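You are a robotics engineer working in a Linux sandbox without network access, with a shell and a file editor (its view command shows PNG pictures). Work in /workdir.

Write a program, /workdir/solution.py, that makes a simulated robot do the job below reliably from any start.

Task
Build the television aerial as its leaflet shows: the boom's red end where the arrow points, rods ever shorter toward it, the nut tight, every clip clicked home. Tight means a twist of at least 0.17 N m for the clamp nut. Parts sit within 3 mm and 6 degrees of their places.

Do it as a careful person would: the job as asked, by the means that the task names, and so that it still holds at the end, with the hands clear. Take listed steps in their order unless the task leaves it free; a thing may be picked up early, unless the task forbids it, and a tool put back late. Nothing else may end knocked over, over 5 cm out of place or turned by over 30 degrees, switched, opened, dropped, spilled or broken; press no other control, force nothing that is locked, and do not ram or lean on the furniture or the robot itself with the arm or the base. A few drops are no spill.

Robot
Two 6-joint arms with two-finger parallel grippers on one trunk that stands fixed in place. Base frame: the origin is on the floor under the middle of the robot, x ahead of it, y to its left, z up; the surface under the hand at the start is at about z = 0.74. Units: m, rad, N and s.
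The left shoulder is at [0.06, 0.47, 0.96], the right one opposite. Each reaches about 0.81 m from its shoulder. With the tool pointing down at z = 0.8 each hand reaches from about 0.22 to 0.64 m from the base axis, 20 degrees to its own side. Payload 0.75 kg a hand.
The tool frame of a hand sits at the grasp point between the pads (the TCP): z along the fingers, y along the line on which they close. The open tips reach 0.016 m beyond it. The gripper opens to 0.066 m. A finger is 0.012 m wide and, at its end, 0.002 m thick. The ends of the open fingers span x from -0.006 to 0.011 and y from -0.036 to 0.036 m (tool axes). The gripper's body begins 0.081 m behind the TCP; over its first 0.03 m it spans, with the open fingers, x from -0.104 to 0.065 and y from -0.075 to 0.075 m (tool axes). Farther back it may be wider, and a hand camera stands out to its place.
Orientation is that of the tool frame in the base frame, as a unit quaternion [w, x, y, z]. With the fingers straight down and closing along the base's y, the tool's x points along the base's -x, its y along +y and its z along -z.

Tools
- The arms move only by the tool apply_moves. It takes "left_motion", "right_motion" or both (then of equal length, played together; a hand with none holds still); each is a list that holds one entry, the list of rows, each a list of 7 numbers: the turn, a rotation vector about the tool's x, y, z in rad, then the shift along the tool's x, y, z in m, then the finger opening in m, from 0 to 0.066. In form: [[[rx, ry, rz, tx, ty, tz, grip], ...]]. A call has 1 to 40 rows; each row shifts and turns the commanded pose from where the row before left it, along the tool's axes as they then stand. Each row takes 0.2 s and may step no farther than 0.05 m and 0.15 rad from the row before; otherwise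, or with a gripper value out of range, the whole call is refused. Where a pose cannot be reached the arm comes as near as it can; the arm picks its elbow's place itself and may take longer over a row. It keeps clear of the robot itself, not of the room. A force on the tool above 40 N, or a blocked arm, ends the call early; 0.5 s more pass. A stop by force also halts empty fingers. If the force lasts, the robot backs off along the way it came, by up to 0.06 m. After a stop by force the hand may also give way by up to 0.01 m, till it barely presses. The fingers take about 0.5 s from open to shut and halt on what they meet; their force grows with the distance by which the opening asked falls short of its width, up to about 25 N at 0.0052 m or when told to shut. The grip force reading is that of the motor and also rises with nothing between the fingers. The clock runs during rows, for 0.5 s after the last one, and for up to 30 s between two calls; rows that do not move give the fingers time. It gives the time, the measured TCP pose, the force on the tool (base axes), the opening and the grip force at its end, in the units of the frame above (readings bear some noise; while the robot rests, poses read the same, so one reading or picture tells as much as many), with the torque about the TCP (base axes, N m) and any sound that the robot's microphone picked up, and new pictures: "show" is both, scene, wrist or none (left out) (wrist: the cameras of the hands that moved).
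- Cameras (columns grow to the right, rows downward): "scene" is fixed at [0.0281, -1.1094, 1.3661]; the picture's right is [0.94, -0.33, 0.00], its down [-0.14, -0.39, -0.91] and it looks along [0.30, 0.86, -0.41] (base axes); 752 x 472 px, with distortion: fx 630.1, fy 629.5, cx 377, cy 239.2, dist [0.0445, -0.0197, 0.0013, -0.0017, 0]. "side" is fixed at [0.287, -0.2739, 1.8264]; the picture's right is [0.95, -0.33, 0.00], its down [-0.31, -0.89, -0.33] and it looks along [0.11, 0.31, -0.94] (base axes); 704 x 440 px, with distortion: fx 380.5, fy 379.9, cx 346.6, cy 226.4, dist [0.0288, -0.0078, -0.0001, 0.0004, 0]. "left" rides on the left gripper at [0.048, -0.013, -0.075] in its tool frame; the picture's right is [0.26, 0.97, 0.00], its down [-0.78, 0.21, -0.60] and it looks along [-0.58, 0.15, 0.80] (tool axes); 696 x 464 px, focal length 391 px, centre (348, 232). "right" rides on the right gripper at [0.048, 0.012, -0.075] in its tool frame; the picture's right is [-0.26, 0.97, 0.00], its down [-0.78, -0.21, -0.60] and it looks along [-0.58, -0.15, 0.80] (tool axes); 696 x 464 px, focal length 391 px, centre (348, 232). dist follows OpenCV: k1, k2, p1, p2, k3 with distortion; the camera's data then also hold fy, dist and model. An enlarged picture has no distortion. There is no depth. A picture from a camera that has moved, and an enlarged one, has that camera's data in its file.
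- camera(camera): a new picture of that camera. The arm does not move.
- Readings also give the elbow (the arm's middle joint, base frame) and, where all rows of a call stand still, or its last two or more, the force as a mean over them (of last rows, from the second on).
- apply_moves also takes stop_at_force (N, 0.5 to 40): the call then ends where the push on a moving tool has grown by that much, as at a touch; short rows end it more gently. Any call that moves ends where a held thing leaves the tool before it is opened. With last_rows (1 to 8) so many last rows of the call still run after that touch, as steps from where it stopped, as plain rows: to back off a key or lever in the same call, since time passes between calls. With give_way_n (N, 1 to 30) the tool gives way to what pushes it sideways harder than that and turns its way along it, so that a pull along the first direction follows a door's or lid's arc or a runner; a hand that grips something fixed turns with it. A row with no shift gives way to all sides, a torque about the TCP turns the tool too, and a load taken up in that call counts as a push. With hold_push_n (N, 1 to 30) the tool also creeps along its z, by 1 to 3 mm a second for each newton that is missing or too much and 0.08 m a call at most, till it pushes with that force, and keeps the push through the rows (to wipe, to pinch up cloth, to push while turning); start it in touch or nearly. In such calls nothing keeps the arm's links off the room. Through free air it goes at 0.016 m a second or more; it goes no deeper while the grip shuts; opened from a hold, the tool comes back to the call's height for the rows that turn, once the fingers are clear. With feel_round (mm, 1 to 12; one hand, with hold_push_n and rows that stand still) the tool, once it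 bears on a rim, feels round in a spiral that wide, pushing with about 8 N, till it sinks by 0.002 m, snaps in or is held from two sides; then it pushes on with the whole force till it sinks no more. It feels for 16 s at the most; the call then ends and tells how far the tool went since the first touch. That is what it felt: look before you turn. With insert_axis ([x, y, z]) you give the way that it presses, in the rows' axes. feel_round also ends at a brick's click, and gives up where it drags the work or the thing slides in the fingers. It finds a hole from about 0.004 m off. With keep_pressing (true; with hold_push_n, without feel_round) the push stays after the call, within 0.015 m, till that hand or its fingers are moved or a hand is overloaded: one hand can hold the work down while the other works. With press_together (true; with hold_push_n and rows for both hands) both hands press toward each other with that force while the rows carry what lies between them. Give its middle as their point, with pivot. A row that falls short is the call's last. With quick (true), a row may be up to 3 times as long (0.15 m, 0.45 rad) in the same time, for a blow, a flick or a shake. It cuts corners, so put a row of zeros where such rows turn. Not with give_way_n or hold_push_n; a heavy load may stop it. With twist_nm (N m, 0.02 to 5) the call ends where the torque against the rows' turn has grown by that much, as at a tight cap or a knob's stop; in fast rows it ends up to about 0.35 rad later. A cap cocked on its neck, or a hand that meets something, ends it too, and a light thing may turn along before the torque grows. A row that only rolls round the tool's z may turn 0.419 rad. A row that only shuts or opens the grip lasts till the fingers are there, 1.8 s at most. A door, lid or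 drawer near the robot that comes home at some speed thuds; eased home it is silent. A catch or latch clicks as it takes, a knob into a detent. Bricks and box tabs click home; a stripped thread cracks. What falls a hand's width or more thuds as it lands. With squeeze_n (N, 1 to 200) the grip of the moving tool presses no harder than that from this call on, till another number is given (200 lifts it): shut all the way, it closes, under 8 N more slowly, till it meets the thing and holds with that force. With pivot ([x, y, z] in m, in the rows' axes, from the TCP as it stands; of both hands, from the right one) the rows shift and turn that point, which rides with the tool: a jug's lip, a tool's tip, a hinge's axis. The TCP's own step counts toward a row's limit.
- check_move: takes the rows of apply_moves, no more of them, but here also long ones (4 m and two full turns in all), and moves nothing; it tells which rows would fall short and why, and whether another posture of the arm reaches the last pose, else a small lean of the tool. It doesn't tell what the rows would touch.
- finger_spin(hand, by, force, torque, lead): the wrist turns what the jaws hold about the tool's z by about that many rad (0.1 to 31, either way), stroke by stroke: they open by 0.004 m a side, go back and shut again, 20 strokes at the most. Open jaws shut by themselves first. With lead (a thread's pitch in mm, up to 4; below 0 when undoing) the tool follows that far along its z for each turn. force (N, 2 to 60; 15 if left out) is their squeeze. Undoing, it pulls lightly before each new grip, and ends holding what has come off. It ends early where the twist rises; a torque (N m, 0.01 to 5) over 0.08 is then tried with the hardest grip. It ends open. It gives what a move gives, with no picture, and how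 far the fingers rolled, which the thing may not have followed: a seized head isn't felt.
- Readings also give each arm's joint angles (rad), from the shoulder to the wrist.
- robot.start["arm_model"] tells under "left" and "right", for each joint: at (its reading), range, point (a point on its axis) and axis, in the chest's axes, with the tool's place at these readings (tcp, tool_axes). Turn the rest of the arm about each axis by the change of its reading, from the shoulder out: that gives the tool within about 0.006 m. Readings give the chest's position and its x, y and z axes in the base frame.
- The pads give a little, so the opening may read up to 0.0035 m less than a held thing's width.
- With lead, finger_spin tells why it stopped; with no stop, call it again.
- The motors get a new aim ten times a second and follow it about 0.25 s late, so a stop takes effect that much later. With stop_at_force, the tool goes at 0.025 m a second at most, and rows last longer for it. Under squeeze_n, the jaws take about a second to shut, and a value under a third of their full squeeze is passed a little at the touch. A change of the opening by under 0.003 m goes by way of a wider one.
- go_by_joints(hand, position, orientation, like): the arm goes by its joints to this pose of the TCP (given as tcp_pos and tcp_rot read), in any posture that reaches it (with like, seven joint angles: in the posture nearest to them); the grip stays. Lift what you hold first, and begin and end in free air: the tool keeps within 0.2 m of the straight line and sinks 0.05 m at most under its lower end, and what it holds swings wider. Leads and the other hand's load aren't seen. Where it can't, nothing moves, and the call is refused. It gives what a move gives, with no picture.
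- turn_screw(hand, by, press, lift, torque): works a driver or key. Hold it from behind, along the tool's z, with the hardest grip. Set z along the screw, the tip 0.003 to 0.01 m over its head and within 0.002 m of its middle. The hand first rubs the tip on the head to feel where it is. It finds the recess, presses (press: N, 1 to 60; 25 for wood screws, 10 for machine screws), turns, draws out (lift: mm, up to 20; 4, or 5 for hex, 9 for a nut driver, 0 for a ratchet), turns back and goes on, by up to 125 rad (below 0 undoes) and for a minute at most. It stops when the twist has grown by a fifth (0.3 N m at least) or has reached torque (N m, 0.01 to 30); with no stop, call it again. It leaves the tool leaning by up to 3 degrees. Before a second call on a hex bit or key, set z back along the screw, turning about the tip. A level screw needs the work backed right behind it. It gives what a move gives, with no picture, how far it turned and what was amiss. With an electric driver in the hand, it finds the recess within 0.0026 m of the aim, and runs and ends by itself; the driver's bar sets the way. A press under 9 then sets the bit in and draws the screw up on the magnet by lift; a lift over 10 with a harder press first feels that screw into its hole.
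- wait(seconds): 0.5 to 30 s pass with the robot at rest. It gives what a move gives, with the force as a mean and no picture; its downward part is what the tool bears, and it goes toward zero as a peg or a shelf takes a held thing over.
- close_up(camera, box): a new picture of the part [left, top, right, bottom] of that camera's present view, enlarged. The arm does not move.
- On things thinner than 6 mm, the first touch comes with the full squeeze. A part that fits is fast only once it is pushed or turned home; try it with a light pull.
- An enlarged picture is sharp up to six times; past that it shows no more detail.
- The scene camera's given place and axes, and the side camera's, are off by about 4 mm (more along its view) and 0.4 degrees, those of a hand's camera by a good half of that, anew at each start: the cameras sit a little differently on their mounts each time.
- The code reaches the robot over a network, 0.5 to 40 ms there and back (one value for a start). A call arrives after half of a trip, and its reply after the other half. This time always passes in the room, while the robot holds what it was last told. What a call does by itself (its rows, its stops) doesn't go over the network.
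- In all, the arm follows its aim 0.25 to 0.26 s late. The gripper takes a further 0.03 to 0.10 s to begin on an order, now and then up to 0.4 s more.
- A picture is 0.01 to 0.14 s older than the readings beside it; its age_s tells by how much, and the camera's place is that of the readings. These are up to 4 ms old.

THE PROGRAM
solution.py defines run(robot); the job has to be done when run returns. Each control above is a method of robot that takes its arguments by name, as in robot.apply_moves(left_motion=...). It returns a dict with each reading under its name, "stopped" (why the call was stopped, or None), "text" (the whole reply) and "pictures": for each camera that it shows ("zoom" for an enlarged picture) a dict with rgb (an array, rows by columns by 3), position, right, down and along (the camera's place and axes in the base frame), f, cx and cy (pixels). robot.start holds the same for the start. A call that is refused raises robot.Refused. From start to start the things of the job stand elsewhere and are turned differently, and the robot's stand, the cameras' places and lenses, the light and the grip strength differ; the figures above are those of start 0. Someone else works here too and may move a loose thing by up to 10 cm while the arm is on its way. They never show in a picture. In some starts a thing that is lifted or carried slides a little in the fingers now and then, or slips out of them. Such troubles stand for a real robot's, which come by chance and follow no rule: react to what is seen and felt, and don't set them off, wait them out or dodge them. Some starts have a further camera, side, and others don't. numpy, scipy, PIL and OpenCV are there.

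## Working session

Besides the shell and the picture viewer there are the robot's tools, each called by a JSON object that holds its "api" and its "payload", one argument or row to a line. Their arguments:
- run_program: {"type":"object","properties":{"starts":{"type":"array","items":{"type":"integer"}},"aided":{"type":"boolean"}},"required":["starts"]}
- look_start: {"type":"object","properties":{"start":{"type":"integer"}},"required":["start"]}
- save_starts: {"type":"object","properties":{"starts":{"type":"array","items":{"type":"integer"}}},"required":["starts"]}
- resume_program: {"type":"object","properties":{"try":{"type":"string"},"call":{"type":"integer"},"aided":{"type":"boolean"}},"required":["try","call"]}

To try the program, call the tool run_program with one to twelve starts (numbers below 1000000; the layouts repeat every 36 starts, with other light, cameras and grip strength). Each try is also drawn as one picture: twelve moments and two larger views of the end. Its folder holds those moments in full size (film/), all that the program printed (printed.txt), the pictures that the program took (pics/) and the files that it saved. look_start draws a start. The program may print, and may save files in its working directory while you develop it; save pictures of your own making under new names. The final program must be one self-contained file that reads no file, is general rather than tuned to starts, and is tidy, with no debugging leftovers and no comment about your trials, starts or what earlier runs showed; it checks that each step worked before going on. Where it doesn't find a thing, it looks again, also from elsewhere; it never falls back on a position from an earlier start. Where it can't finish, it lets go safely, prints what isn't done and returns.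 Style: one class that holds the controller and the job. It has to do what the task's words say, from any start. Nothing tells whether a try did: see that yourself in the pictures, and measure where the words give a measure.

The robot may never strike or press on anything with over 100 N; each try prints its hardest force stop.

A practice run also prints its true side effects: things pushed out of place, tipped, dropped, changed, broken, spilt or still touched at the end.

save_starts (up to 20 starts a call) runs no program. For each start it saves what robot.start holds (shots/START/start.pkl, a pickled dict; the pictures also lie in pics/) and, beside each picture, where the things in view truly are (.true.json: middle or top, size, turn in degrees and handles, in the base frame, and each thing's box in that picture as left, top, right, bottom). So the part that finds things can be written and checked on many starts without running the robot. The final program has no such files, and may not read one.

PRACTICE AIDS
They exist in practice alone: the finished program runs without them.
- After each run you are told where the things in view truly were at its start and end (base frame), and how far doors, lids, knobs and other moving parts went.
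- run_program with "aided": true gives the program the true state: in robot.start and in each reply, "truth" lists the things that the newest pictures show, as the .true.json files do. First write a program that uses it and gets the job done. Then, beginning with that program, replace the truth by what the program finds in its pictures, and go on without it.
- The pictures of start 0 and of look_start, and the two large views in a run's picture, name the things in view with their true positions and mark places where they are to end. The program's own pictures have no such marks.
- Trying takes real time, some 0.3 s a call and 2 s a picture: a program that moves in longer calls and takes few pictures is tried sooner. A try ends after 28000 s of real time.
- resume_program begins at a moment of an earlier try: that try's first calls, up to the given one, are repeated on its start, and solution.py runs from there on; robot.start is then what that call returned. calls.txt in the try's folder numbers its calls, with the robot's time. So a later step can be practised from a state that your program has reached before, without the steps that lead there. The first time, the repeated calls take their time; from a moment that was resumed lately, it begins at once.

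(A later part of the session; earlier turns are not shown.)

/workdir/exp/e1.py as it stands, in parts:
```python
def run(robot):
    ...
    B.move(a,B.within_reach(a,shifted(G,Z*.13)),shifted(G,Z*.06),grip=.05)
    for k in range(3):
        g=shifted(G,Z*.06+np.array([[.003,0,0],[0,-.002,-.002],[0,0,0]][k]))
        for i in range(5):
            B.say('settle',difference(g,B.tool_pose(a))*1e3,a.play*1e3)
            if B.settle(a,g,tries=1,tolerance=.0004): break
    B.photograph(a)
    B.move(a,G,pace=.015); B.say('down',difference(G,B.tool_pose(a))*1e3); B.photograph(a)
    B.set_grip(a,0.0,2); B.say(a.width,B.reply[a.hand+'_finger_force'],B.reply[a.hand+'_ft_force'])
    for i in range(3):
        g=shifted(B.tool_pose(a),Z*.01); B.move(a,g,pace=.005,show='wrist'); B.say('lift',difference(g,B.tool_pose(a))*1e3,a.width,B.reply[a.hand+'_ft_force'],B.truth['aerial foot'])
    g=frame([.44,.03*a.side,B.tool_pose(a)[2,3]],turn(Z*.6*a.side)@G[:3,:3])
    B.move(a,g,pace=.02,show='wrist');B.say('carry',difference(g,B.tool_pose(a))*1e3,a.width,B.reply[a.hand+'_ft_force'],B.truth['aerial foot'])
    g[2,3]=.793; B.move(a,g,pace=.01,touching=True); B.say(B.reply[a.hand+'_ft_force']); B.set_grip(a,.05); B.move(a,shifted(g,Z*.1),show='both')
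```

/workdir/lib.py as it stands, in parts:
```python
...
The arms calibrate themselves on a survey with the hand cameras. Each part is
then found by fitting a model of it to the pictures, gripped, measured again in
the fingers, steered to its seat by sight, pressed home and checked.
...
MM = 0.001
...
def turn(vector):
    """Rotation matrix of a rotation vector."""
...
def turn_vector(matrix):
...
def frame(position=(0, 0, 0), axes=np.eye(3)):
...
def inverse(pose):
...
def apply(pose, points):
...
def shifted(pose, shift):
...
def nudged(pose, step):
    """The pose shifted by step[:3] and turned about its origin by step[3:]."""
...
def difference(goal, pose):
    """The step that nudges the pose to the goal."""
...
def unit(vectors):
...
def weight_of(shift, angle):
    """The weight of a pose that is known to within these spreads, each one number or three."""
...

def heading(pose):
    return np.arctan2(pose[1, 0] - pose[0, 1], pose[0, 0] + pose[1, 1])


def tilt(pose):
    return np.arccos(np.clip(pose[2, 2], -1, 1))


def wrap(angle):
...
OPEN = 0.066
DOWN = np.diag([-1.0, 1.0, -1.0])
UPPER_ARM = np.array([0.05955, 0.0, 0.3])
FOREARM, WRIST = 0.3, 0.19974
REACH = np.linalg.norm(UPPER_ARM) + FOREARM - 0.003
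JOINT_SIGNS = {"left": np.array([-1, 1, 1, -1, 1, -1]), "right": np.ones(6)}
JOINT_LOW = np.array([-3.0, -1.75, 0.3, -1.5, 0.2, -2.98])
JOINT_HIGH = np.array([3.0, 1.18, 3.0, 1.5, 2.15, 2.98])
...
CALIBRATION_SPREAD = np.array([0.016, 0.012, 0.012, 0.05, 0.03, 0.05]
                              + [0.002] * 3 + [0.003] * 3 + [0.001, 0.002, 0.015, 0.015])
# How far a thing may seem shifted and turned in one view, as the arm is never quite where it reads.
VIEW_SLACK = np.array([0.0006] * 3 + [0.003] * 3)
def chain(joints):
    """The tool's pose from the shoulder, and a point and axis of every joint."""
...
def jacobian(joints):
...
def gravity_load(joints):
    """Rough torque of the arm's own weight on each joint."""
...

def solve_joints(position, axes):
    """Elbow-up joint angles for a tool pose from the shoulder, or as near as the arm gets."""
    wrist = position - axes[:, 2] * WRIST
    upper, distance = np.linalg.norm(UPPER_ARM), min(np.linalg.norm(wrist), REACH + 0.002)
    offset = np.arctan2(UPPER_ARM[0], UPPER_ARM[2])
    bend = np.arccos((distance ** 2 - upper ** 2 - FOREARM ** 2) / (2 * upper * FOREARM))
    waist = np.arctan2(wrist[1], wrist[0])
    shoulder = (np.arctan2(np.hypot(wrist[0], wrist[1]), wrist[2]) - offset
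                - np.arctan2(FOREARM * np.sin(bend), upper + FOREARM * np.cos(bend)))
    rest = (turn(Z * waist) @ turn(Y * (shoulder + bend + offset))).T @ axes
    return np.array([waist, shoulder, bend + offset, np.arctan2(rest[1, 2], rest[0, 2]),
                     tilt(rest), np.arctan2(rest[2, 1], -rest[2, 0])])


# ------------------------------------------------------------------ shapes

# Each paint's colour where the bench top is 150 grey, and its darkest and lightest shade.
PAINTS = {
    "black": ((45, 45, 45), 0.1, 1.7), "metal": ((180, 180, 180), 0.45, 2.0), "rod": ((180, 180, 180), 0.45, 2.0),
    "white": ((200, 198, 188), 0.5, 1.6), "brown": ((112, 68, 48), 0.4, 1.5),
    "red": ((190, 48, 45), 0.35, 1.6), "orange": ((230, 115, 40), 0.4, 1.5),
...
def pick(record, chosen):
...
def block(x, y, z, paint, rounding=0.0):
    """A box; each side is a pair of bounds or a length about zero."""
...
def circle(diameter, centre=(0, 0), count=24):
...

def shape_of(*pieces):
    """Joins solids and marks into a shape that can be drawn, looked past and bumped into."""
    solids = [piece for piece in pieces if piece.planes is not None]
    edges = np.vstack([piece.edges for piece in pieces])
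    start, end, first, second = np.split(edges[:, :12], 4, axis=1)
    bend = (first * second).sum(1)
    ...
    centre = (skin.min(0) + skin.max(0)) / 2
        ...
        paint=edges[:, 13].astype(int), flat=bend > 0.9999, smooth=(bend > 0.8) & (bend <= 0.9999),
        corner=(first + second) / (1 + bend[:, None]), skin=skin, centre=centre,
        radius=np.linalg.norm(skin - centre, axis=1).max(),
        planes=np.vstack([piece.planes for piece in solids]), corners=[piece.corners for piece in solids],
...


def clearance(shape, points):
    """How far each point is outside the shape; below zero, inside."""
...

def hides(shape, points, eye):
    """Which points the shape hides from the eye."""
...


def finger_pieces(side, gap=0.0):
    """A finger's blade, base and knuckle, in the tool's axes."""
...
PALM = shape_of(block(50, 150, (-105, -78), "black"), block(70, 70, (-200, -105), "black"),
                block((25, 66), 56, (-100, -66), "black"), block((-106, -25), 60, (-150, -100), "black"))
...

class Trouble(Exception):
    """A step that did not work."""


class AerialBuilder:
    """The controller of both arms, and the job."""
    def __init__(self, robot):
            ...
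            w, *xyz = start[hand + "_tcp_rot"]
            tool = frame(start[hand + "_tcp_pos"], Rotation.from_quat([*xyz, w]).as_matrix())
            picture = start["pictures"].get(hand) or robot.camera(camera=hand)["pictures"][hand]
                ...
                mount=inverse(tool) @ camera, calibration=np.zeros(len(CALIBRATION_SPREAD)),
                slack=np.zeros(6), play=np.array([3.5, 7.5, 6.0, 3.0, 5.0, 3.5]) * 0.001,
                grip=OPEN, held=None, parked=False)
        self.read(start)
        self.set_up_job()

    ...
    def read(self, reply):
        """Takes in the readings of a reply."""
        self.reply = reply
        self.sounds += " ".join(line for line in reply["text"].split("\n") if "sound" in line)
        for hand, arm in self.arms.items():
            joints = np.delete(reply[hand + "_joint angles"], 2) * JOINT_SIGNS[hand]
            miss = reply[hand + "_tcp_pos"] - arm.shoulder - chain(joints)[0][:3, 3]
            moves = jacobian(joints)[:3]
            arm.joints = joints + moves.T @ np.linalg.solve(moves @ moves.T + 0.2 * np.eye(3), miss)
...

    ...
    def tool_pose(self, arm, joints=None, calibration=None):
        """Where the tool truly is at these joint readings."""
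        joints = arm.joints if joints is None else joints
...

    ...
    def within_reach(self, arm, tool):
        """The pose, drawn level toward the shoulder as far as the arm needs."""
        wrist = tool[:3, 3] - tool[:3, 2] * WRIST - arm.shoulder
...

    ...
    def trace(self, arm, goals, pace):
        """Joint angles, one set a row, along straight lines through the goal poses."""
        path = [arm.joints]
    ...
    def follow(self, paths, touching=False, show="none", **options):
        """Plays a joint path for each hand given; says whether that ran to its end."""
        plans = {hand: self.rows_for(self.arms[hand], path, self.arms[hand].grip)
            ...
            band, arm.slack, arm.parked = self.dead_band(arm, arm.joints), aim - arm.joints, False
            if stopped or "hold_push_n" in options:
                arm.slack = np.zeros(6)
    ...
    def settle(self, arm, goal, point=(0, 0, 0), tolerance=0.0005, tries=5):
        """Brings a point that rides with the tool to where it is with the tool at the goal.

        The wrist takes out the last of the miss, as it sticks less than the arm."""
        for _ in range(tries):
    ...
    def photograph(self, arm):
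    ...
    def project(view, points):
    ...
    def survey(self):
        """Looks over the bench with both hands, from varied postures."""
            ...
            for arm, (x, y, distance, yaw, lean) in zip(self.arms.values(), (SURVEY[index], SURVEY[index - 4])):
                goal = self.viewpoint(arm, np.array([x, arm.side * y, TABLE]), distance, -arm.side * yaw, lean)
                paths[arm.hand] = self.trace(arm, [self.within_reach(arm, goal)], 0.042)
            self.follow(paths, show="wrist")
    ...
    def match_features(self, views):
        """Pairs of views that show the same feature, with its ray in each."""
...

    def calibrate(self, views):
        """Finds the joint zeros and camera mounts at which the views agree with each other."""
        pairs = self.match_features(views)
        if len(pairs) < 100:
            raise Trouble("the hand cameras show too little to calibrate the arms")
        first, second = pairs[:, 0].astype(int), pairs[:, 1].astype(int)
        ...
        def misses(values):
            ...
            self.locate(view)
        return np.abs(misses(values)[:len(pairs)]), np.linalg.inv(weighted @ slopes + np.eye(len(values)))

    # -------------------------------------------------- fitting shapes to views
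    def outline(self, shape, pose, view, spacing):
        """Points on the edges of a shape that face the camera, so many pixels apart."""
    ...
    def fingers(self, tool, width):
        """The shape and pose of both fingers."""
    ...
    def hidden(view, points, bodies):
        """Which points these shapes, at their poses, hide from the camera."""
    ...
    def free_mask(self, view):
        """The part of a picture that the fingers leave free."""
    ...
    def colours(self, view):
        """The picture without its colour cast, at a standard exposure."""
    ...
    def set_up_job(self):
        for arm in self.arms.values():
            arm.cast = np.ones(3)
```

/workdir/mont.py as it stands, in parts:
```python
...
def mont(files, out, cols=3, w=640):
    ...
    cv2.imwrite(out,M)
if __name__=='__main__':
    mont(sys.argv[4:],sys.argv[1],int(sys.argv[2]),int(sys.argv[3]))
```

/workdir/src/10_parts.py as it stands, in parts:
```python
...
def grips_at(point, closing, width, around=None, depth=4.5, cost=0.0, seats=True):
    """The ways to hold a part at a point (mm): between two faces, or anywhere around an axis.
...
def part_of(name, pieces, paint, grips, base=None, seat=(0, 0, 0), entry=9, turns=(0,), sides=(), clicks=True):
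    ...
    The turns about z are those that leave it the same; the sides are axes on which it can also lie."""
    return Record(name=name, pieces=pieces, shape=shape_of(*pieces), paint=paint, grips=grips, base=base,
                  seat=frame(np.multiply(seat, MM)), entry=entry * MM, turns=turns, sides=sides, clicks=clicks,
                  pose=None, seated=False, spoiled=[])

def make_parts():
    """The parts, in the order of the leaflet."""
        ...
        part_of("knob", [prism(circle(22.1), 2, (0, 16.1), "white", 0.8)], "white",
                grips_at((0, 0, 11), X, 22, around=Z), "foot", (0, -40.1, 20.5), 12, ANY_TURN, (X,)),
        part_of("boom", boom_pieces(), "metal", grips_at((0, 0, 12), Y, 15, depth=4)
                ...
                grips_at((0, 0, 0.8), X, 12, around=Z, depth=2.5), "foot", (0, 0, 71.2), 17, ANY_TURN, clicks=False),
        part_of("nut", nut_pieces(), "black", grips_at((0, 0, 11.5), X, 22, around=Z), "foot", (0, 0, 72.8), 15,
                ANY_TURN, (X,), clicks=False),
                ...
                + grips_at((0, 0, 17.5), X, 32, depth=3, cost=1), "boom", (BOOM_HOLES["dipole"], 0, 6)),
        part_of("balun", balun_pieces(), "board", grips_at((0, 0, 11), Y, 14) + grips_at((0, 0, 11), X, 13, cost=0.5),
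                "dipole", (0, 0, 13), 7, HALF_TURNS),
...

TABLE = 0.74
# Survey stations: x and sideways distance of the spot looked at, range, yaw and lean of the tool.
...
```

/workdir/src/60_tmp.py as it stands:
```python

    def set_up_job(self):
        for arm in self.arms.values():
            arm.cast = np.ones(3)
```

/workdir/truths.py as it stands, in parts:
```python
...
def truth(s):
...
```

View /workdir/tmp/m.png

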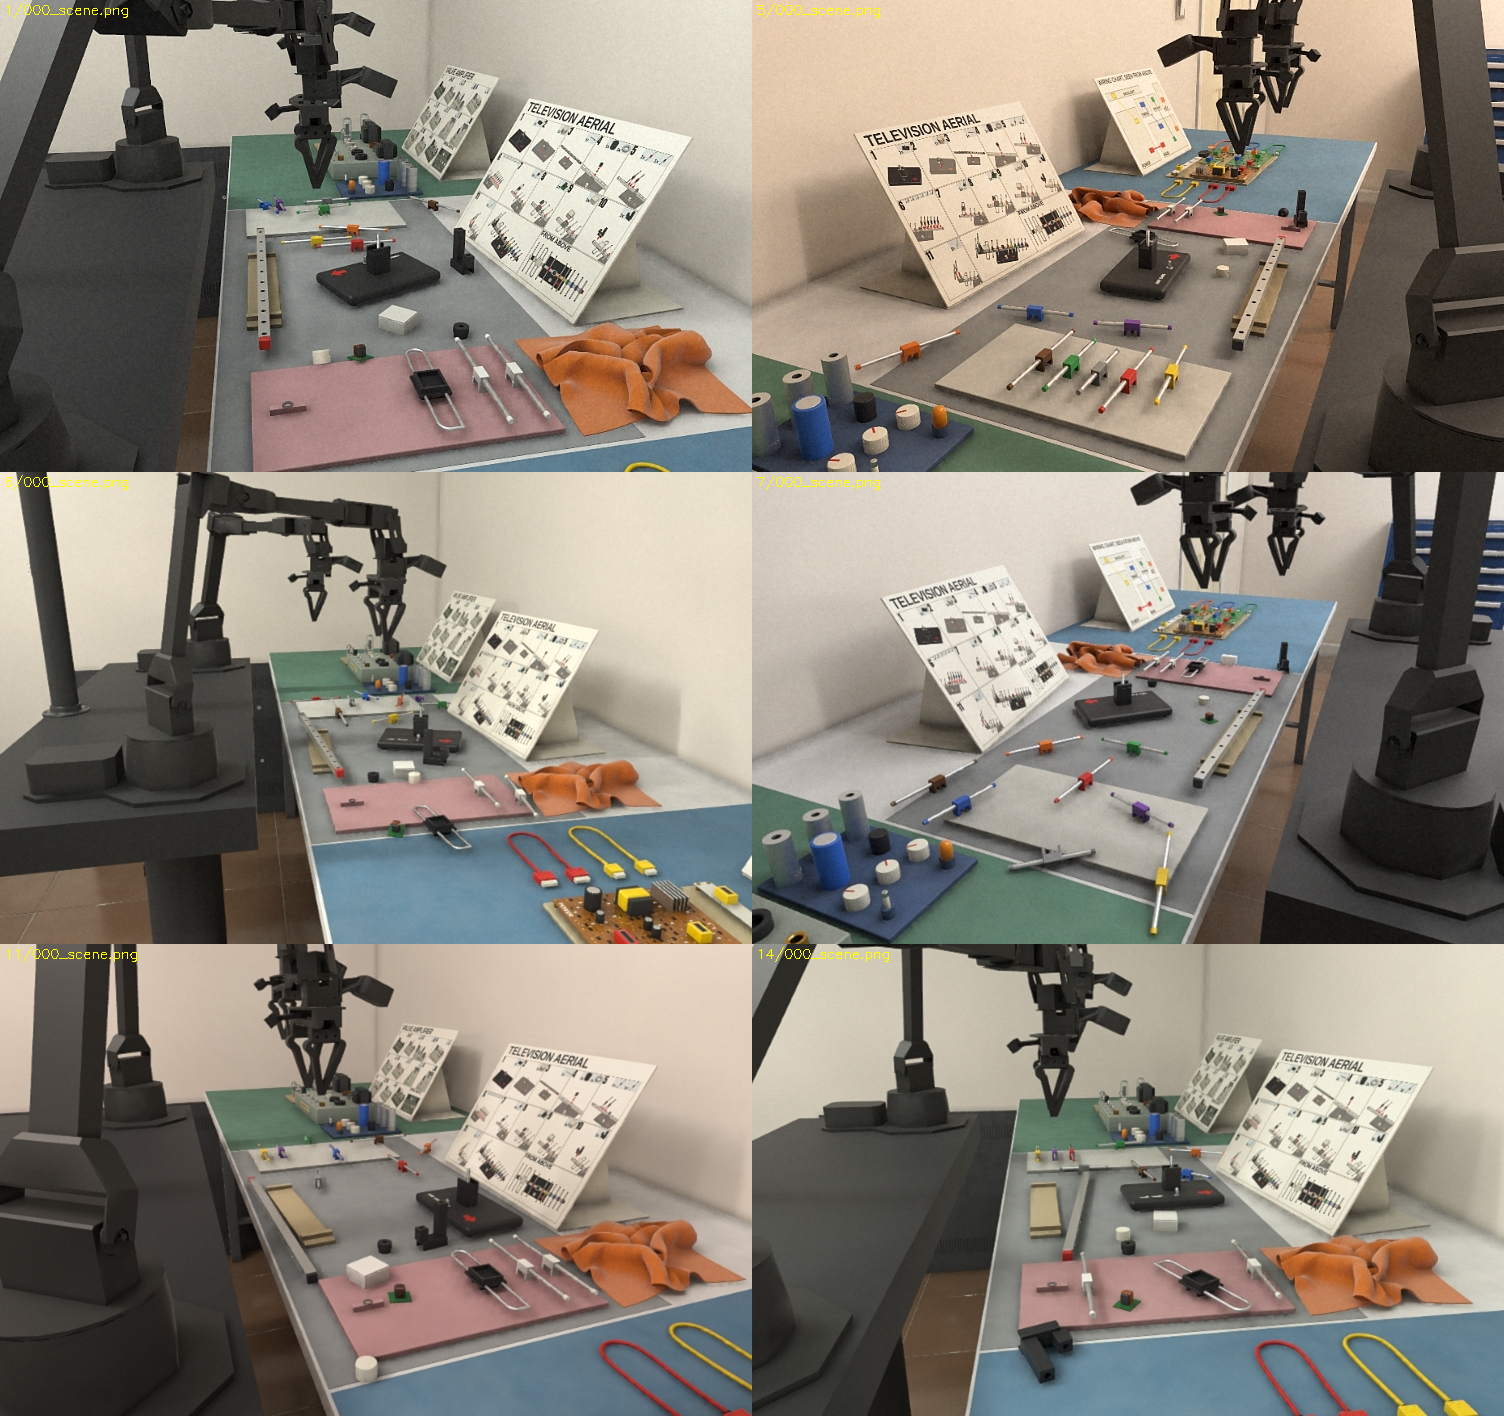

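```bash
cd /workdir && python3 - <<'EOF'
import re
def sub(f,a,b,n=1):
    s=open(f).read(); assert s.count(a)>=1,(f,a); open(f,'w').write(s.replace(a,b) if n==0 else s.replace(a,b,n))
h='src/00_head.py'
s=open(h).read(); i=s.index('def solve_joints')
s=s[:i]+'''def solve_joints(position, axes):
    """Elbow-up joint angles for tool poses from the shoulder, or as near as the arm gets."""
    wrist = position - axes[..., 2] * WRIST
    upper, offset = np.linalg.norm(UPPER_ARM), np.arctan2(UPPER_ARM[0], UPPER_ARM[2])
    distance = np.clip(np.linalg.norm(wrist, axis=-1), 0.05, REACH + 0.002)
    bend = np.arccos((distance ** 2 - upper ** 2 - FOREARM ** 2) / (2 * upper * FOREARM))
    waist = np.arctan2(wrist[..., 1], wrist[..., 0])
    shoulder = (np.arctan2(np.hypot(wrist[..., 0], wrist[..., 1]), wrist[..., 2]) - offset
                - np.arctan2(FOREARM * np.sin(bend), upper + FOREARM * np.cos(bend)))
    fore = Rotation.from_euler("ZY", np.stack([waist, shoulder + bend + offset], -1)).as_matrix()
    rest = np.swapaxes(fore, -1, -2) @ axes
    return np.stack([waist, shoulder, bend + offset, np.arctan2(rest[..., 1, 2], rest[..., 0, 2]),
                     tilt(rest), np.arctan2(rest[..., 2, 1], -rest[..., 2, 0])], -1)


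def dead_band(joints):
    """How far each motor's aim is from its joint while that turns backward, and forward."""
    load = abs(gravity_load(joints)[1])
    return np.array([[-2, -12 - 4.2 * load, -11, -2, -4, -2.5], [2, -0.8 * load, 0, 2, 2, 2]]) * 0.001
'''
open(h,'w').write(s)
sub(h,'np.arccos(np.clip(pose[2, 2], -1, 1))','np.arccos(np.clip(pose[..., 2, 2], -1, 1))')
sub(h,'[0.002] * 3 + [0.003] * 3 + [0.001','[0.0002] * 3 + [0.003] * 3 + [0.001')
sub(h,'''def heading(pose):''','''def weight_at(weight, pivot, pose):
    """A weight that is given in the pivot's frame, restated for steps that nudge the pose."""
    back = pivot[:3, :3].T
    lever = np.cross(np.eye(3), pivot[:3, 3] - pose[:3, 3]).T
    change = np.block([[back, back @ lever], [np.zeros((3, 3)), back]])
    return change.T @ weight @ change


def heading(pose):''')
sub('src/05_shapes.py','''def shape_of(*pieces):''','''def moved(piece, pose):
    edges = piece.edges.copy()
    edges[:, :12] = (edges[:, :12].reshape(-1, 3) @ pose[:3, :3].T).reshape(-1, 12)
    edges[:, :6] += np.tile(pose[:3, 3], 2)
    if piece.planes is None:
        return Record(edges=edges, planes=None)
    normals = piece.planes[:, :3] @ pose[:3, :3].T
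    return Record(edges=edges, planes=np.c_[normals, piece.planes[:, 3] + normals @ pose[:3, 3]],
                  rounding=piece.rounding, corners=apply(pose, piece.corners))


def shape_of(*pieces):''')
sub('src/05_shapes.py','''def hides(shape''','''def gap_between(first, second, limit=0.03):
    """The least distance between two shapes at their poses, up to a limit."""
    gap = limit
    for (shape, pose), (other, other_pose) in ((first, second), (second, first)):
        points = apply(inverse(pose) @ other_pose, other.skin)
        points = points[np.all((points > shape.low - gap) & (points < shape.high + gap), axis=1)]
        if len(points):
            gap = min(gap, clearance(shape, points).min())
    return gap


def hides(shape''')
sub('src/05_shapes.py','skin=skin, centre=centre,\n        radius','skin=skin, centre=centre,\n        low=skin.min(0), high=skin.max(0), radius')
p='src/10_parts.py'
sub(p,'''    return Record(name=name, pieces=pieces, shape=shape_of(*pieces), paint=paint, grips=grips, base=base,
                  seat=frame(np.multiply(seat, MM)), entry=entry * MM, turns=turns, sides=sides, clicks=clicks,
                  pose=None, seated=False, spoiled=[])''','''    grips = Record(**{field: np.array([vars(grip)[field] for grip in grips]) for field in vars(grips[0])})
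    return Record(name=name, pieces=pieces, shape=shape_of(*pieces), paint=paint, grips=grips, base=base,
                  seat=frame(np.multiply(seat, MM)), entry=entry * MM, turns=turns, sides=sides, clicks=clicks,
                  pose=None, fitting=None, spoiled=[])''')
sub(p,'grips_at((0, 0, 11), X, 22, around=Z), "foot"','grips_at((0, 0, 12.5), X, 22, around=Z, depth=4), "foot"')
sub(p,'grips_at((0, 0, 11.5), X, 22, around=Z)','grips_at((0, 0, 12), X, 22, around=Z, depth=4)')
sub(p,'grips_at((0, 0, 11), Y, 14) + grips_at((0, 0, 11), X, 13, cost=0.5)','grips_at((0, 0, 12.5), Y, 14, depth=4)\n                + grips_at((0, 0, 12.5), X, 13, depth=4, cost=0.5)')
c='src/30_class.py'
sub(c,'''class Trouble(Exception):
    """A step that did not work."""


''','')
sub(c,'''                slack=np.zeros(6), play=np.array([3.5, 7.5, 6.0, 3.0, 5.0, 3.5]) * 0.001,
                grip=OPEN, held=None, parked=False)
        self.read(start)
        self.set_up_job()''','''                slack=np.zeros(6), opening=OPEN, held=None, parked=False, cast=np.ones(3))
        self.parts = make_parts()
        self.table = TABLE
        self.read(start)''')
sub('src/50_survey.py','raise Trouble(','raise RuntimeError(')
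sub('src/50_survey.py','''        return np.abs(misses(values)[:len(pairs)]), np.linalg.inv(weighted @ slopes + np.eye(len(values)))
''','''        self.say('calibrated', len(pairs), np.median(np.abs(misses(values)[:len(pairs)])))  #DEV
''')
sub('src/50_survey.py','''    def calibrate(self, views):''','''    def calibrate_hand(self, arm, views):
        """Finds the camera's colour cast, and its place on the hand from the fingers that it shows."""
        pixels = np.vstack([view.rgb[::6, ::6][self.free_mask(view)[::6, ::6] > 0] for view in views]) + 1.0
        hues = np.log(pixels / pixels.mean(1, keepdims=True))[(pixels.min(1) > 60) & (pixels.max(1) < 235)]
        cast = np.median(hues, axis=0)
        for spread in (0.1, 0.06, 0.04, 0.03, 0.03):
            cast = np.average(hues, 0, np.exp(-0.5 * ((hues - cast) ** 2).sum(1) / spread ** 2))
        arm.cast = np.exp(cast)
        for view in views:
            self.colours(view)
        blades = shape_of(*[finger_pieces(side, arm.width / MM)[0] for side in (-1, 1)])
        in_hand = [Record(**{**vars(view), "camera": arm.mount, "blockers": []}) for view in views]
        found = self.fit(blades, np.eye(4), in_hand, weight_of(0.002, 0.003), reaches=(36, 18, 8, 3), slack=np.zeros(6))
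        arm.mount = inverse(found.pose) @ arm.mount
        self.say('hand', arm.hand, arm.cast * 100, difference(found.pose, np.eye(4)) * 1e3, found.score)  #DEV

    def calibrate(self, views):''')
sub('src/50_survey.py','''        pairs = self.match_features(views)
''','''        for hand, arm in self.arms.items():
            self.calibrate_hand(arm, [view for view in views if view.arm is arm])
        pairs = self.match_features(views)
''')
sub('src/50_survey.py','for hand, arm in self.arms.items():\n            self.calibrate_hand','for arm in self.arms.values():\n            self.calibrate_hand')
EOF
rm src/60_tmp.py
cat > src/40_motion.py <<'EOF'

    # ------------------------------------------------------------ kinematics

    def read(self, reply):
        """Takes in the readings of a reply."""
        self.reply = reply
        self.sounds += " ".join(line for line in reply["text"].split("\n") if "sound" in line)
        for hand, arm in self.arms.items():
            joints = np.delete(reply[hand + "_joint angles"], 2) * JOINT_SIGNS[hand]
            miss = reply[hand + "_tcp_pos"] - arm.shoulder - chain(joints)[0][:3, 3]
            moves = jacobian(joints)[:3]
            arm.joints = joints + moves.T @ np.linalg.solve(moves @ moves.T + 0.2 * np.eye(3), miss)
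            arm.width = reply[hand + "_width"]
            arm.tool = self.tool_pose(arm, arm.joints)
            if arm.held:
                self.put(arm.held, arm.tool @ arm.hold)

    @staticmethod
    def joint_error(joints, calibration):
        return calibration[:6] + np.r_[0, calibration[12:], 0] * gravity_load(joints)

    def tool_pose(self, arm, joints, calibration=None):
        """Where the tool truly is at these joint readings."""
        calibration = arm.calibration if calibration is None else calibration
        return shifted(chain(joints + self.joint_error(joints, calibration))[0], arm.shoulder)

    @staticmethod
    def camera_mount(arm, calibration=None):
        return nudged(np.eye(4), (arm.calibration if calibration is None else calibration)[6:12]) @ arm.mount

    @staticmethod
    def within_reach(arm, tool):
        """The pose, drawn level toward the shoulder as far as the arm needs."""
        wrist = tool[:3, 3] - tool[:3, 2] * WRIST - arm.shoulder
        excess = max(np.hypot(*wrist[:2]) - np.sqrt(REACH ** 2 - wrist[2] ** 2), 0)
        return shifted(tool, -excess * unit(wrist * [1, 1, 0]))

    def joints_for(self, arm, tool):
        """The joint readings at which the tool truly has this pose, or comes nearest to it."""
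        joints = solve_joints(self.within_reach(arm, tool)[:3, 3] - arm.shoulder, tool[:3, :3])
        joints -= self.joint_error(joints - arm.calibration[:6], arm.calibration)
        return np.clip(wrap(joints), JOINT_LOW, JOINT_HIGH)

    # ---------------------------------------------------------------- motion

    def trace(self, arm, goals, pace=0.042):
        """Joint angles, one set a row, along straight lines through the goal poses."""
        path = [arm.joints]
        for goal in goals:
            first, last = path[-1], self.joints_for(arm, goal)
            origin, end = self.tool_pose(arm, first), self.tool_pose(arm, last)
            shift = end[:3, 3] - origin[:3, 3]
            between = [chain(first + share * (last - first))[0] for share in np.linspace(0, 1, 5)]
            angle = sum(np.linalg.norm(difference(a, b)[3:]) for a, b in zip(between, between[1:]))
            count = int(np.ceil(max(np.linalg.norm(shift) / pace, angle / min(0.135, 5 * pace), 1)))
            shares = list(np.arange(1, count + 1) / count)
            if goal is goals[-1] and max(np.linalg.norm(shift), angle / 5) / count > 0.012:
                shares.insert(-1, 1 - 0.2 / count)
            for share in shares:
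                blend = first + share * (last - first)
                joints = self.joints_for(arm, frame(origin[:3, 3] + share * shift, self.tool_pose(arm, blend)[:3, :3]))
                joints[5] = np.clip(blend[5] + wrap(joints[5] - blend[5]), JOINT_LOW[5], JOINT_HIGH[5])
                path.append(joints)
        return path[1:]

    @staticmethod
    def rows_for(arm, path):
        """Rows that lead each motor's aim by its dead band, the final aim and each joint's last stroke."""
        joints, slack = arm.joints, arm.slack.copy()
        pose, strokes, rows = chain(joints + slack)[0], np.zeros(6), []
        for goal in path:
            change = np.where(np.abs(goal - joints) > 0.0004, goal - joints, 0)
            strokes = np.where(change * strokes < 0, 0, strokes) + change
            slack = np.where(change == 0, slack, np.where(change < 0, *dead_band(goal)))
            joints = joints + change
            step = inverse(pose) @ chain(joints + slack)[0]
            rotation, shift = turn_vector(step), step[:3, 3]
            count = int(max(np.linalg.norm(shift) / 0.0495, np.linalg.norm(rotation) / 0.149)) + 1
            for index in range(count):
                local = turn(rotation * index / count).T @ shift / count
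                rows.append([*map(float, rotation / count), *map(float, local), float(arm.opening)])
            pose = pose @ step
        return rows, joints + slack, strokes

    def follow(self, paths, touching=False, show="none", **options):
        """Plays a joint path for each hand given; says whether that ran to its end."""
        plans = {hand: self.rows_for(self.arms[hand], path) for hand, path in paths.items()}
        length = max(len(plan[0]) for plan in plans.values())
        for first in range(0, length, 40):
            motions = {}
            for hand, (rows, _, _) in plans.items():
                rest = [[0.0] * 6 + [float(self.arms[hand].opening)]] * (length - len(rows))
                motions[hand + "_motion"] = [(rows + rest)[first:first + 40]]
            self.read(self.robot.apply_moves(**motions, show=show if first + 40 >= length else "none", **options))
            if self.reply["stopped"]:
                break
        for hand, (_, aim, strokes) in plans.items():
            arm = self.arms[hand]
            band, arm.slack, arm.parked = dead_band(arm.joints), aim - arm.joints, False
            if self.reply["stopped"] or "hold_push_n" in options:
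                arm.slack = band.mean(0)
            elif not touching:
                edge = np.where(strokes < 0, *band)
                short = arm.slack - edge
                has_moved = (strokes != 0) & (np.abs(strokes) - short * np.sign(strokes) > 0.001)
                arm.slack = np.where(has_moved, edge + np.clip(short / 2, -0.003, 0.003), np.clip(arm.slack, *band))
        return not self.reply["stopped"]

    def move(self, arm, *goals, opening=None, pace=0.042, **options):
        if opening is not None:
            arm.opening = min(opening, OPEN)
        return self.follow({arm.hand: self.trace(arm, goals, pace)}, **options)

    def set_opening(self, arm, opening, rows=1, **options):
        arm.opening = min(opening, OPEN)
        return self.follow({arm.hand: [arm.joints] * rows}, touching=True, **options)

    def settle(self, arm, goal, point=(0, 0, 0), tolerance=0.0005, tries=4):
        """Brings a point that rides with the tool to where it is with the tool at the goal.

        The wrist takes out the last of the miss, as it sticks less than the arm."""
        for _ in range(tries):
            miss = apply(goal, point) - apply(arm.tool, point)
            twist = difference(goal, arm.tool)[3:]
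            self.say('   settle', miss * 1e3, twist * 1e3)  #DEV
            if abs(miss[2]) > 0.0018 or np.hypot(*miss[:2]) > 0.003 or np.linalg.norm(twist) > 0.04:
                self.move(arm, goal, pace=0.01)
            elif np.hypot(*miss[:2]) > tolerance or abs(twist[2]) > 0.012:
                moves = jacobian(arm.joints)[:, 3:]
                sweep = moves[:3] + np.cross(moves[3:].T, arm.tool[:3, :3] @ point).T
                system = np.vstack([sweep[:2], 0.05 * moves[5], 0.01 * np.eye(3)])
                step = np.linalg.lstsq(system, np.r_[miss[:2], 0.05 * twist[2], 0, 0, 0], rcond=None)[0]
                self.follow({arm.hand: [arm.joints + np.r_[0, 0, 0, step] * share for share in (0.5, 1)]})
            else:
                return
EOF
cat > src/60_plan.py <<'EOF'

    # ------------------------------------------------- what is where, and room

    def put(self, part, pose):
        """Notes where a part is, and with it all that is fitted to it."""
        part.pose = pose
        for other in self.parts.values():
            if other.base == part.name and other.fitting is not None:
                self.put(other, pose @ other.fitting)

    def family(self, part):
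        """A part and all that is fitted to it."""
        return [part] + [member for other in self.parts.values()
                         if other.base == part.name and other.fitting is not None for member in self.family(other)]

    def whole_shape(self, part):
        family = self.family(part)
        if len(family) == 1:
            return part.shape
        return shape_of(*[moved(piece, inverse(part.pose) @ member.pose) for member in family for piece in member.pieces])

    def bodies(self, *without):
        """The shape and pose of each part that has been found, but for these."""
        names = [part.name for part in without]
        return [(part.shape, part.pose) for part in self.parts.values()
                if part.pose is not None and part.name not in names]

    def seats(self, part):
        """The poses at which a part is home."""
        return [self.parts[part.base].pose @ part.seat @ frame(axes=turn(Z * angle)) for angle in part.turns]

    def hand_gap(self, tool, opening, bodies):
        """The least distance of the hand from these bodies and from the bench."""
        hand = [*self.fingers(tool, opening), (PALM, tool)]
        gaps = [apply(pose, shape.skin)[:, 2].min() - self.table for shape, pose in hand]
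        for shape, pose in hand:
            gaps += [gap_between((shape, pose), body) for body in bodies if np.linalg.norm(
                apply(pose, shape.centre) - apply(body[1], body[0].centre)) < shape.radius + body[0].radius]
        return min(gaps)

    def way_in(self, tool, opening, bodies):
        """The least distance of the hand from these bodies, as it comes in to a pose."""
        gap = np.inf
        for back, width in ((0, opening), (0.012, opening), (0.03, opening), (HOVER, OPEN)):
            gap = min(gap, self.hand_gap(tool @ frame(-Z * back), width, bodies))
            if gap < 0:
                break
        return gap

    @staticmethod
    def strain(arm, tools):
        """How awkward each tool pose is for the arm; infinite where it cannot get there."""
        positions, axes = tools[:, :3, 3] - arm.shoulder, tools[:, :3, :3]
        joints = wrap(solve_joints(positions, axes) - arm.calibration[:6])
        room = np.minimum(joints - JOINT_LOW, JOINT_HIGH - joints).min(1)
        spare = REACH - np.linalg.norm(positions - axes[:, :, 2] * WRIST + 0.03 * Z, axis=1)
        lean = np.pi - tilt(axes)
        possible = (spare > 0.005) & (room > 0.1) & (lean < 1.1)
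        cost = (lean / 0.45) ** 2 + 2 * np.exp(-np.abs(spare) / 0.02) + 3 * np.exp(-np.abs(room) / 0.1)
        return np.where(possible, cost, np.inf)

    def options(self, part, goals, seating):
        """Ways to take a part to one of the goal poses, the easiest first: cost, arm, grip and goal."""
        found = []
        for arm in self.arms.values():
            tools = part.pose @ part.grips.tool
            costs = self.strain(arm, tools) + part.grips.cost + np.where(part.grips.seats | (not seating), 0, np.inf)
            for hand, tool in part.spoiled:
                costs += 1.5 * (hand == arm.hand) * (np.abs(part.grips.tool - tool).max((1, 2)) < 0.3)
            usable = np.flatnonzero(np.isfinite(costs))
            for goal in goals if len(usable) else ():
                totals = costs[usable] + (1 + seating) * self.strain(arm, goal @ part.grips.tool[usable])
                found += [(total, arm, index, goal) for total, index in zip(totals, usable) if np.isfinite(total)]
        return sorted(found, key=lambda option: option[0])

    def plan(self, part, goals, seating=False):
        """The best way to take a part to one of the goal poses with the hand clear at both ends, if any."""
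        others, best, picks = self.bodies(*self.family(part)), None, {}
        for cost, arm, index, goal in self.options(part, goals, seating)[:400]:
            if best and cost > best.cost:
                break
            grip = pick(part.grips, index)
            if index not in picks:
                tool = part.pose @ grip.tool
                fouls = self.hand_gap(tool, grip.width + 0.004, [(part.shape, part.pose)]) < 0
                picks[index] = (-1, 0) if fouls else max(
                    (min(self.way_in(tool, grip.width + spare, others), 0.006) + spare / 8, grip.width + spare)
                    for spare in (0.018, 0.008))
            gap, opening = picks[index]
            gap = min(gap - 0.001, self.way_in(goal @ grip.tool, grip.width + 0.006, others)) if gap > 0.001 else -1
            cost += 3 * np.exp(-gap / 0.002) if gap > 0 else np.inf
            if cost < (best.cost if best else np.inf):
                best = Record(cost=cost, arm=arm, grip=grip, opening=opening, goal=goal)
        return best
EOF
cat > src/70_handle.py <<'EOF'

    # -------------------------------------------------------------- handling

    def travel(self, arm, goal, opening=None, via=(), pace=0.042, **options):
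        """Goes up over everything, across, and down to the goal."""
        for other in self.arms.values():
            if other is not arm and not other.parked:
                self.park(other)
        self.cross(arm, goal, opening, via, pace, **options)

    def cross(self, arm, goal, opening=None, via=(), pace=0.042, **options):
        carried = self.family(arm.held) if arm.held else []
        top = max([self.table + 0.09] + [apply(pose, shape.skin)[:, 2].max() for shape, pose in self.bodies(*carried)])
        under = max([0.02] + [arm.tool[2, 3] - apply(part.pose, part.shape.skin)[:, 2].min() for part in carried])
        goals = [shifted(pose, Z * max(top + under + 0.035 - pose[2, 3], 0)) for pose in (arm.tool, *via, goal)]
        if not self.move(arm, *goals, goal, opening=opening, pace=pace, **options):
            raise RuntimeError(f"the {arm.hand} arm was stopped on its way")

    def park(self, arm):
        self.cross(arm, frame([0.3, arm.side * 0.5, 1.02], DOWN))
        arm.parked = True

    def latest_view(self, arm):
        picture = self.reply["pictures"].get(arm.hand)
        return self.view_of(arm, picture) if picture else self.photograph(arm)

    def track(self, part, views, spread=0.003):
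        """Measures a part anew, with all that is fitted to it, as it lies in the last of the views."""
        reach = int(np.clip(2 * spread * views[-1].f / np.linalg.norm(views[-1].camera[:3, 3] - part.pose[:3, 3]), 6, 24))
        weight = weight_of([spread, spread, 0.002], [0.02, 0.02, 0.06])
        found = self.fit(self.whole_shape(part), part.pose, views, weight, around=self.bodies(*self.family(part)),
                         reaches=(reach, (reach + 3) // 2, 4, 3))
        self.note('track', part, found, difference(found.seen[-1], part.pose))  #DEV
        if found.met[-1] < 0.2 * (found.shown[-1] + 8):
            raise RuntimeError(f"the {part.name} is not where it was")
        self.put(part, found.seen[-1])

    def measure_hold(self, arm, view):
        """Measures how the held part sits in the fingers."""
        part, pad = arm.held, view.tool @ frame(arm.grip.pad)
        weight = weight_at(weight_of([0.0015, 0.0004, 0.0015], [0.015, 0.06, 0.015]), pad, part.pose)
        found = self.fit(part.shape, part.pose, [view], weight, around=self.bodies(part),
                         reaches=(12, 7, 4, 3), slack=VIEW_SLACK / 10)
        before = arm.hold  #DEV
        arm.hold = inverse(view.tool) @ found.pose
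        self.note('hold', part, found, difference(arm.hold, before))  #DEV
        self.put(part, found.pose)

    def take(self, part, plan):
        """Looks at a part from close by, grips it and lifts it."""
        arm, grip = plan.arm, plan.grip
        self.travel(arm, part.pose @ grip.tool @ frame(-Z * HOVER), OPEN, show="wrist")
        views = [self.latest_view(arm)]
        self.track(part, views, 0.005)
        self.move(arm, part.pose @ grip.tool @ frame(-Z * 0.025), opening=plan.opening, pace=0.02, show="wrist")
        views.append(self.latest_view(arm))
        self.track(part, views, 0.002)
        self.move(arm, part.pose @ grip.tool @ frame(-Z * 0.006), pace=0.01)
        self.settle(arm, part.pose @ grip.tool, grip.pad, 0.001)
        self.set_opening(arm, 0, 2)
        self.say('gripped', part.name, arm.width * 1e3, grip.width * 1e3, self.reply[arm.hand + '_finger_force'])  #DEV
        if not -0.004 < arm.width - grip.width < 0.002:
            raise RuntimeError(f"the fingers did not close on the {part.name}")
        off = difference(inverse(arm.tool) @ part.pose @ grip.tool @ frame(grip.pad), frame(grip.pad))
        self.say('   off', off * 1e3)  #DEV
        arm.hold = nudged(frame(grip.pad), off * [1, 0, 1, 0, 1, 0]) @ inverse(grip.tool @ frame(grip.pad))
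        arm.held, arm.grip = part, grip
        self.move(arm, shifted(arm.tool, 0.04 * Z), pace=0.015, show="wrist")
        self.measure_hold(arm, self.latest_view(arm))

    def release(self, arm, spare=0.008):
        """Opens the fingers a little and draws them back."""
        arm.held = None
        self.set_opening(arm, arm.width + spare)
        self.move(arm, arm.tool @ frame(-Z * 0.03), pace=0.015)

    def set_down(self, arm, goal):
        """Carries the held part to a pose on the bench and lets go of it there."""
        self.travel(arm, shifted(goal @ inverse(arm.hold), 0.025 * Z), pace=0.03)
        self.move(arm, shifted(goal @ inverse(arm.hold), 0.004 * Z), pace=0.01)
        self.settle(arm, shifted(goal @ inverse(arm.hold), 0.001 * Z), arm.hold[:3, 3], 0.002)
        part = arm.held
        self.release(arm, 0.012)
        self.move(arm, arm.tool @ frame(-Z * 0.04), opening=OPEN, show="wrist")
        self.track(part, [self.latest_view(arm)], 0.005)

    def steer(self, arm, fitting, height, tolerance, views):
        """Brings the held part to hang at a height over its seat, by sight."""
        part, base = arm.held, self.parts[arm.held.base]
        anchor = self.parts["foot" if part.base == "foot" else "boom"]
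        for _ in range(5):
            self.settle(arm, base.pose @ fitting @ frame(Z * height) @ inverse(arm.hold), arm.hold[:3, 3], tolerance)
            view = self.photograph(arm)
            self.track(anchor, [*views[-1:], view], 0.002 if views else 0.004)
            self.measure_hold(arm, view)
            miss = difference(frame(Z * height), inverse(base.pose @ fitting) @ part.pose)
            self.say('steer', part.name, height, miss * 1e3)  #DEV
            if np.hypot(*miss[:2]) < 1.3 * tolerance and abs(miss[2]) < 0.003:
                break
        views.append(view)
EOF
sed -i 's/^TABLE = 0.74$/TABLE = 0.74\nHOVER = 0.07/' src/10_parts.py
sed -i 's/goal = self.viewpoint(arm, np.array(\[x, arm.side \* y, TABLE\]), distance, -arm.side \* yaw, lean)/&/; s/self.trace(arm, \[self.within_reach(arm, goal)\], 0.042)/self.trace(arm, [goal])/' src/50_survey.py
cat > build.py <<'EOF'
"""build.py [exp/foo.py]: concatenates src/ into lib.py; solution.py = lib + final run() or a dev experiment"""
import glob,sys
lib=''.join(open(f).read() for f in sorted(glob.glob('/workdir/src/*.py')))
open('/workdir/lib.py','w').write(lib)
if len(sys.argv)>1:
    if sys.argv[1]!='lib':
        open('/workdir/solution.py','w').write(lib+'\n\n'+open('/workdir/exp/devbase.py').read()+'\n\n'+open(sys.argv[1]).read())
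else:
    lib=''.join(l for l in lib.splitlines(True) if '#DEV' not in l)
    open('/workdir/solution.py','w').write(lib+'\n\ndef run(robot):\n    AerialBuilder(robot).build()\n')
EOF
cat > exp/devbase.py <<'EOF'
import pickle, time, os, traceback
np.set_printoptions(precision=1, suppress=True, linewidth=220)
class Dev(AerialBuilder):
    def __init__(self, robot, state=None):
        self.logf = open('log.txt', 'w'); self.nview = 0; self.t0 = time.time(); self.truth = {}; self.nfit = 0
        for d in ('views', 'fits', 'states'): os.makedirs(d, exist_ok=True)
        if state is None: return super().__init__(robot)
        self.robot = robot; self.sounds = ''; self.parts = make_parts()
        S = pickle.load(open(state, 'rb'))
        for n, d in S.pop('parts').items(): vars(self.parts[n]).update(d)
        vars(self).update(S)
        for a in self.arms.values(): a.held = self.parts[a.held] if a.held else None
        self.read(robot.start)
    def save(self, tag=''):
        S = {k: v for k, v in vars(self).items() if k not in ('robot', 'logf', 'nview', 't0', 'truth', 'nfit', 'parts', 'arms', 'reply', 'lastfit', 'sounds', 'views')}
        S['arms'] = {h: Record(**{**vars(a), 'held': a.held.name if a.held else None}) for h, a in self.arms.items()}
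        S['parts'] = {n: {k: v for k, v in vars(p).items() if k not in ('pieces', 'shape', 'grips', 'seat', 'entry', 'turns', 'sides', 'clicks')} for n, p in self.parts.items()}
        pickle.dump(S, open('states/%d.pkl' % self.robot._n, 'wb')); pickle.dump(S, open('state.pkl', 'wb')); self.say('SAVED', tag)
    def say(self, *a):
        print('[%s c%d]' % (self.reply.get('time_s'), self.robot._n), *[('%.3g' % x if isinstance(x, float) else x) for x in a], file=self.logf, flush=True)
    def fit(self, shape, pose, views, weight, **k):
        self.lastfit = (pose, [getattr(v, 'n', -1) for v in views], weight, {a: b for a, b in k.items() if a != 'around'})
        return super().fit(shape, pose, views, weight, **k)
    def note(self, what, part, found, step):
        pickle.dump((what, part.name, {n: (p.pose, p.fitting) for n, p in self.parts.items()}, self.lastfit, found), open('fits/%d.pkl' % self.nfit, 'wb'))
        self.say(' f%d' % self.nfit, what, part.name, 'v', self.lastfit[1], 'met', found.met.round(), 'of', found.shown.round(), 'step', step * 1e3); self.nfit += 1
    def read(self, reply):
        super().read(reply)
        for t in reply.get('truth', []): self.truth[t['name']] = t
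        extra = [l for l in reply['text'].split('\n') if not l.startswith(('left_', 'right_', 'time_s', 'chest')) and 'joints allow' not in l]
        if extra or reply['stopped']: self.say('   ROBOT', reply['stopped'], extra)
    def view_of(self, arm, picture):
        v = super().view_of(arm, picture); v.n = self.nview; self.nview += 1
        cv2.imwrite('views/%03d.png' % v.n, v.rgb[..., ::-1], [cv2.IMWRITE_PNG_COMPRESSION, 1])
        pickle.dump(dict(hand=arm.hand, joints=v.joints, width=v.width, f=v.f, centre=v.centre, call=self.robot._n), open('views/%03d.pkl' % v.n, 'wb'))
        return v
def at(x, y, z, d): return frame([x, y, z], turn(Z * np.radians(d)))
EOF
cat > off.py <<'EOF'
"""offline helper: load dev views, states and fits.  python3 off.py RUN f1 f2 ... draws fits (vN = plain view) to tmp/m.png"""
import pickle, numpy as np, cv2, sys, glob, time, os
import lib; from lib import *
from mont import mont
np.set_printoptions(precision=2, suppress=True, linewidth=200)
class Off(AerialBuilder):
    def say(self,*a): print(*[('%.3g' % x if isinstance(x, float) else x) for x in a])
    def note(self,what,part,found,step): print(what,part.name,found.met.round(),found.shown.round(),step*1e3)
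def rundir(run): return run if os.path.isdir(str(run)) else sorted(glob.glob(f'/workdir/runs/{run}*'))[0]
def builder(run,state=None):
    run=rundir(run); B=Off.__new__(Off); B.parts=make_parts(); B.run=run
    S=pickle.load(open(f'{run}/states/{state}.pkl' if state else f'{run}/state.pkl','rb'))
    for n,d in S.pop('parts').items(): vars(B.parts[n]).update(d)
    vars(B).update(S)
    for a in B.arms.values(): a.held=B.parts[a.held] if a.held else None
    return B
def load(B,n):
    d=pickle.load(open(f'{B.run}/views/{n:03d}.pkl','rb')); arm=B.arms[d['hand']]
    arm.joints,arm.width=d['joints'],d['width']
    rgb=cv2.imread(f'{B.run}/views/{n:03d}.png')[...,::-1].copy()
    v=B.view_of(arm,dict(rgb=rgb,f=d['f'],cx=d['centre'][0]+.5,cy=d['centre'][1]+.5)); v.n=n
    return v
def draw(B,v,bodies,occ=(),g=.8,scale=1,im=None,col=(0,255,0)):
    if im is None:
        im=(255*(v.rgb[...,::-1]/255.)**g).astype(np.uint8).copy()
        if scale!=1: im=cv2.resize(im,None,fx=scale,fy=scale,interpolation=cv2.INTER_CUBIC)
    for sh,po in bodies:
        o=B.outline(sh,po,v,5/scale); o=pick(o,~B.hidden(v,o.world,list(bodies)+list(occ)+v.blockers))
        for p,r in zip((o.pixels+.5)*scale-.5,o.rim): cv2.circle(im,tuple(int(x) for x in np.round(p*16)),10,col if r else (255,255,0),-1,cv2.LINE_AA,4)
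    return im
def getfit(B,k):
    what,name,poses,last,found=pickle.load(open(f'{B.run}/fits/{k}.pkl','rb'))
    for n,(p,f) in poses.items(): B.parts[n].pose,B.parts[n].fitting=p,f
    part=B.parts[name]; return what,part,last,found
def showfit(B,k,scale=1,crop=False):
    what,part,last,found=getfit(B,k); v=load(B,last[1][-1])
    if part.pose is None: part.pose=found.pose
    im=draw(B,v,[(B.whole_shape(part),found.seen[-1])],B.bodies(*B.family(part)),scale=scale)
    if crop:
        c=(B.project(v,apply(v.tool,[0.003,0,.015]) if what=='hold' or len(B.family(part))>1 else apply(found.seen[-1],part.shape.centre))*scale).astype(int)
        im=cv2.getRectSubPix(im,(696,464),(float(c[0]),float(c[1])))
    cv2.putText(im,f'f{k} {what} {part.name} v{v.n} {found.met[-1]:.0f}/{found.shown[-1]:.0f}',(4,16),0,.55,(0,255,255),2); return im
if __name__=='__main__':
    B=builder(sys.argv[1]); ims=[]
    for a in sys.argv[2:]:
        ims.append(f'{B.run}/views/{int(a[1:]):03d}.png' if a[0]=='v' else showfit(B,int(a[1:]),3,True) if a[0]=='z' else showfit(B,int(a.lstrip('f'))))
    mont(ims,'tmp/m.png',2 if len(ims)<5 else 3,696 if len(ims)<5 else 600)
EOF
cat > exp/e5.py <<'EOF'
def run(robot):
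    B=Dev(robot); P=B.parts
    try:
        V=B.survey(); B.calibrate(V); B.read(B.reply)
        T={'foot':(.565,.042,.74,86),'boom':(.315,.058,.756,-88),'washer':(.335,-.278,.756,0),'balun':(.313,-.242,.748,-56),'nut':(.491,-.288,.748,0),'knob':(.298,-.356,.748,0),
           'brown director':(.512,.383,.748,14),'red director':(.377,.239,.74,0),'orange director':(.712,.349,.74,117),'yellow director':(.336,.475,.748,174),'green director':(.454,.423,.748,10),
           'blue director':(.676,.458,.74,78),'purple director':(.378,.398,.748,0),'grey director':(.585,.237,.74,-8),'dipole':(.581,-.12,.74,85),'cover':(.368,-.367,.748,-60),
           'bracket':(.427,-.008,.74,-12),'low reflector':(.605,-.277,.748,0),'high reflector':(.552,-.322,.748,-6)}
        for n,t in T.items(): P[n].pose=shifted(at(*t),[.006,0,.003])
        for n,t in T.items():
            f=B.fit(P[n].shape,P[n].pose,V,weight_of([.004,.004,.003],[.02,.02,.1]),around=B.bodies(P[n]),reaches=(10,7,5,3,3)); P[n].pose=f.pose
            B.say(n,difference(f.pose,at(*t))*1e3,f.score)
        B.table=P['foot'].pose[2,3]; B.save()
        for n,g in (('bracket',at(.42,-.40,B.table+.008,0)),('foot',at(.47,-.04,B.table,90))):
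            p=B.plan(P[n],[g]); B.say('plan',n,p.cost,p.arm.hand,p.opening,turn_vector(p.grip.tool)); B.take(P[n],p); B.set_down(p.arm,p.goal); B.save(n)
        k=P['knob']; p=B.plan(k,B.seats(k),True); B.say('plan',p.cost,p.arm.hand); B.take(k,p); a=p.arm
        B.fitting=inverse(P['foot'].pose)@p.goal
        B.travel(a,shifted(p.goal,Z*(k.entry+.025))@inverse(a.hold)); vs=[]
        B.steer(a,B.fitting,k.entry+.02,.002,vs); B.steer(a,B.fitting,k.entry+.003,.0005,vs); B.save('knob above')
        for F in (3,6,10,15):
            B.set_opening(a,0,5,hold_push_n=F); v=B.photograph(a); B.track(P['foot'],[v]); B.measure_hold(a,v)
            B.say('pushed',F,difference(inverse(P['foot'].pose@B.fitting)@k.pose,np.eye(4))*1e3,B.reply[a.hand+'_ft_force'])
        B.release(a); B.move(a,a.tool@frame(-Z*.04),opening=OPEN); B.track(k,[B.photograph(a)]); B.save('knob')
    except Exception: B.say(traceback.format_exc()); B.save()
EOF
python3 build.py exp/e5.py && python3 -c "
import lib,time
t=time.time(); P=lib.make_parts(); print(time.time()-t,{n:len(p.grips.tool) for n,p in P.items()})"
```

```text
0.8445148468017578 {'foot': 192, 'knob': 864, 'boom': 192, 'washer': 864, 'nut': 864, 'red director': 1392, 'brown director': 1392, 'orange director': 1392, 'yellow director': 1392, 'green director': 1392, 'blue director': 1392, 'purple director': 1392, 'grey director': 1392, 'dipole': 192, 'balun': 192, 'cover': 192, 'bracket': 192, 'low reflector': 1392, 'high reflector': 1392}
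```

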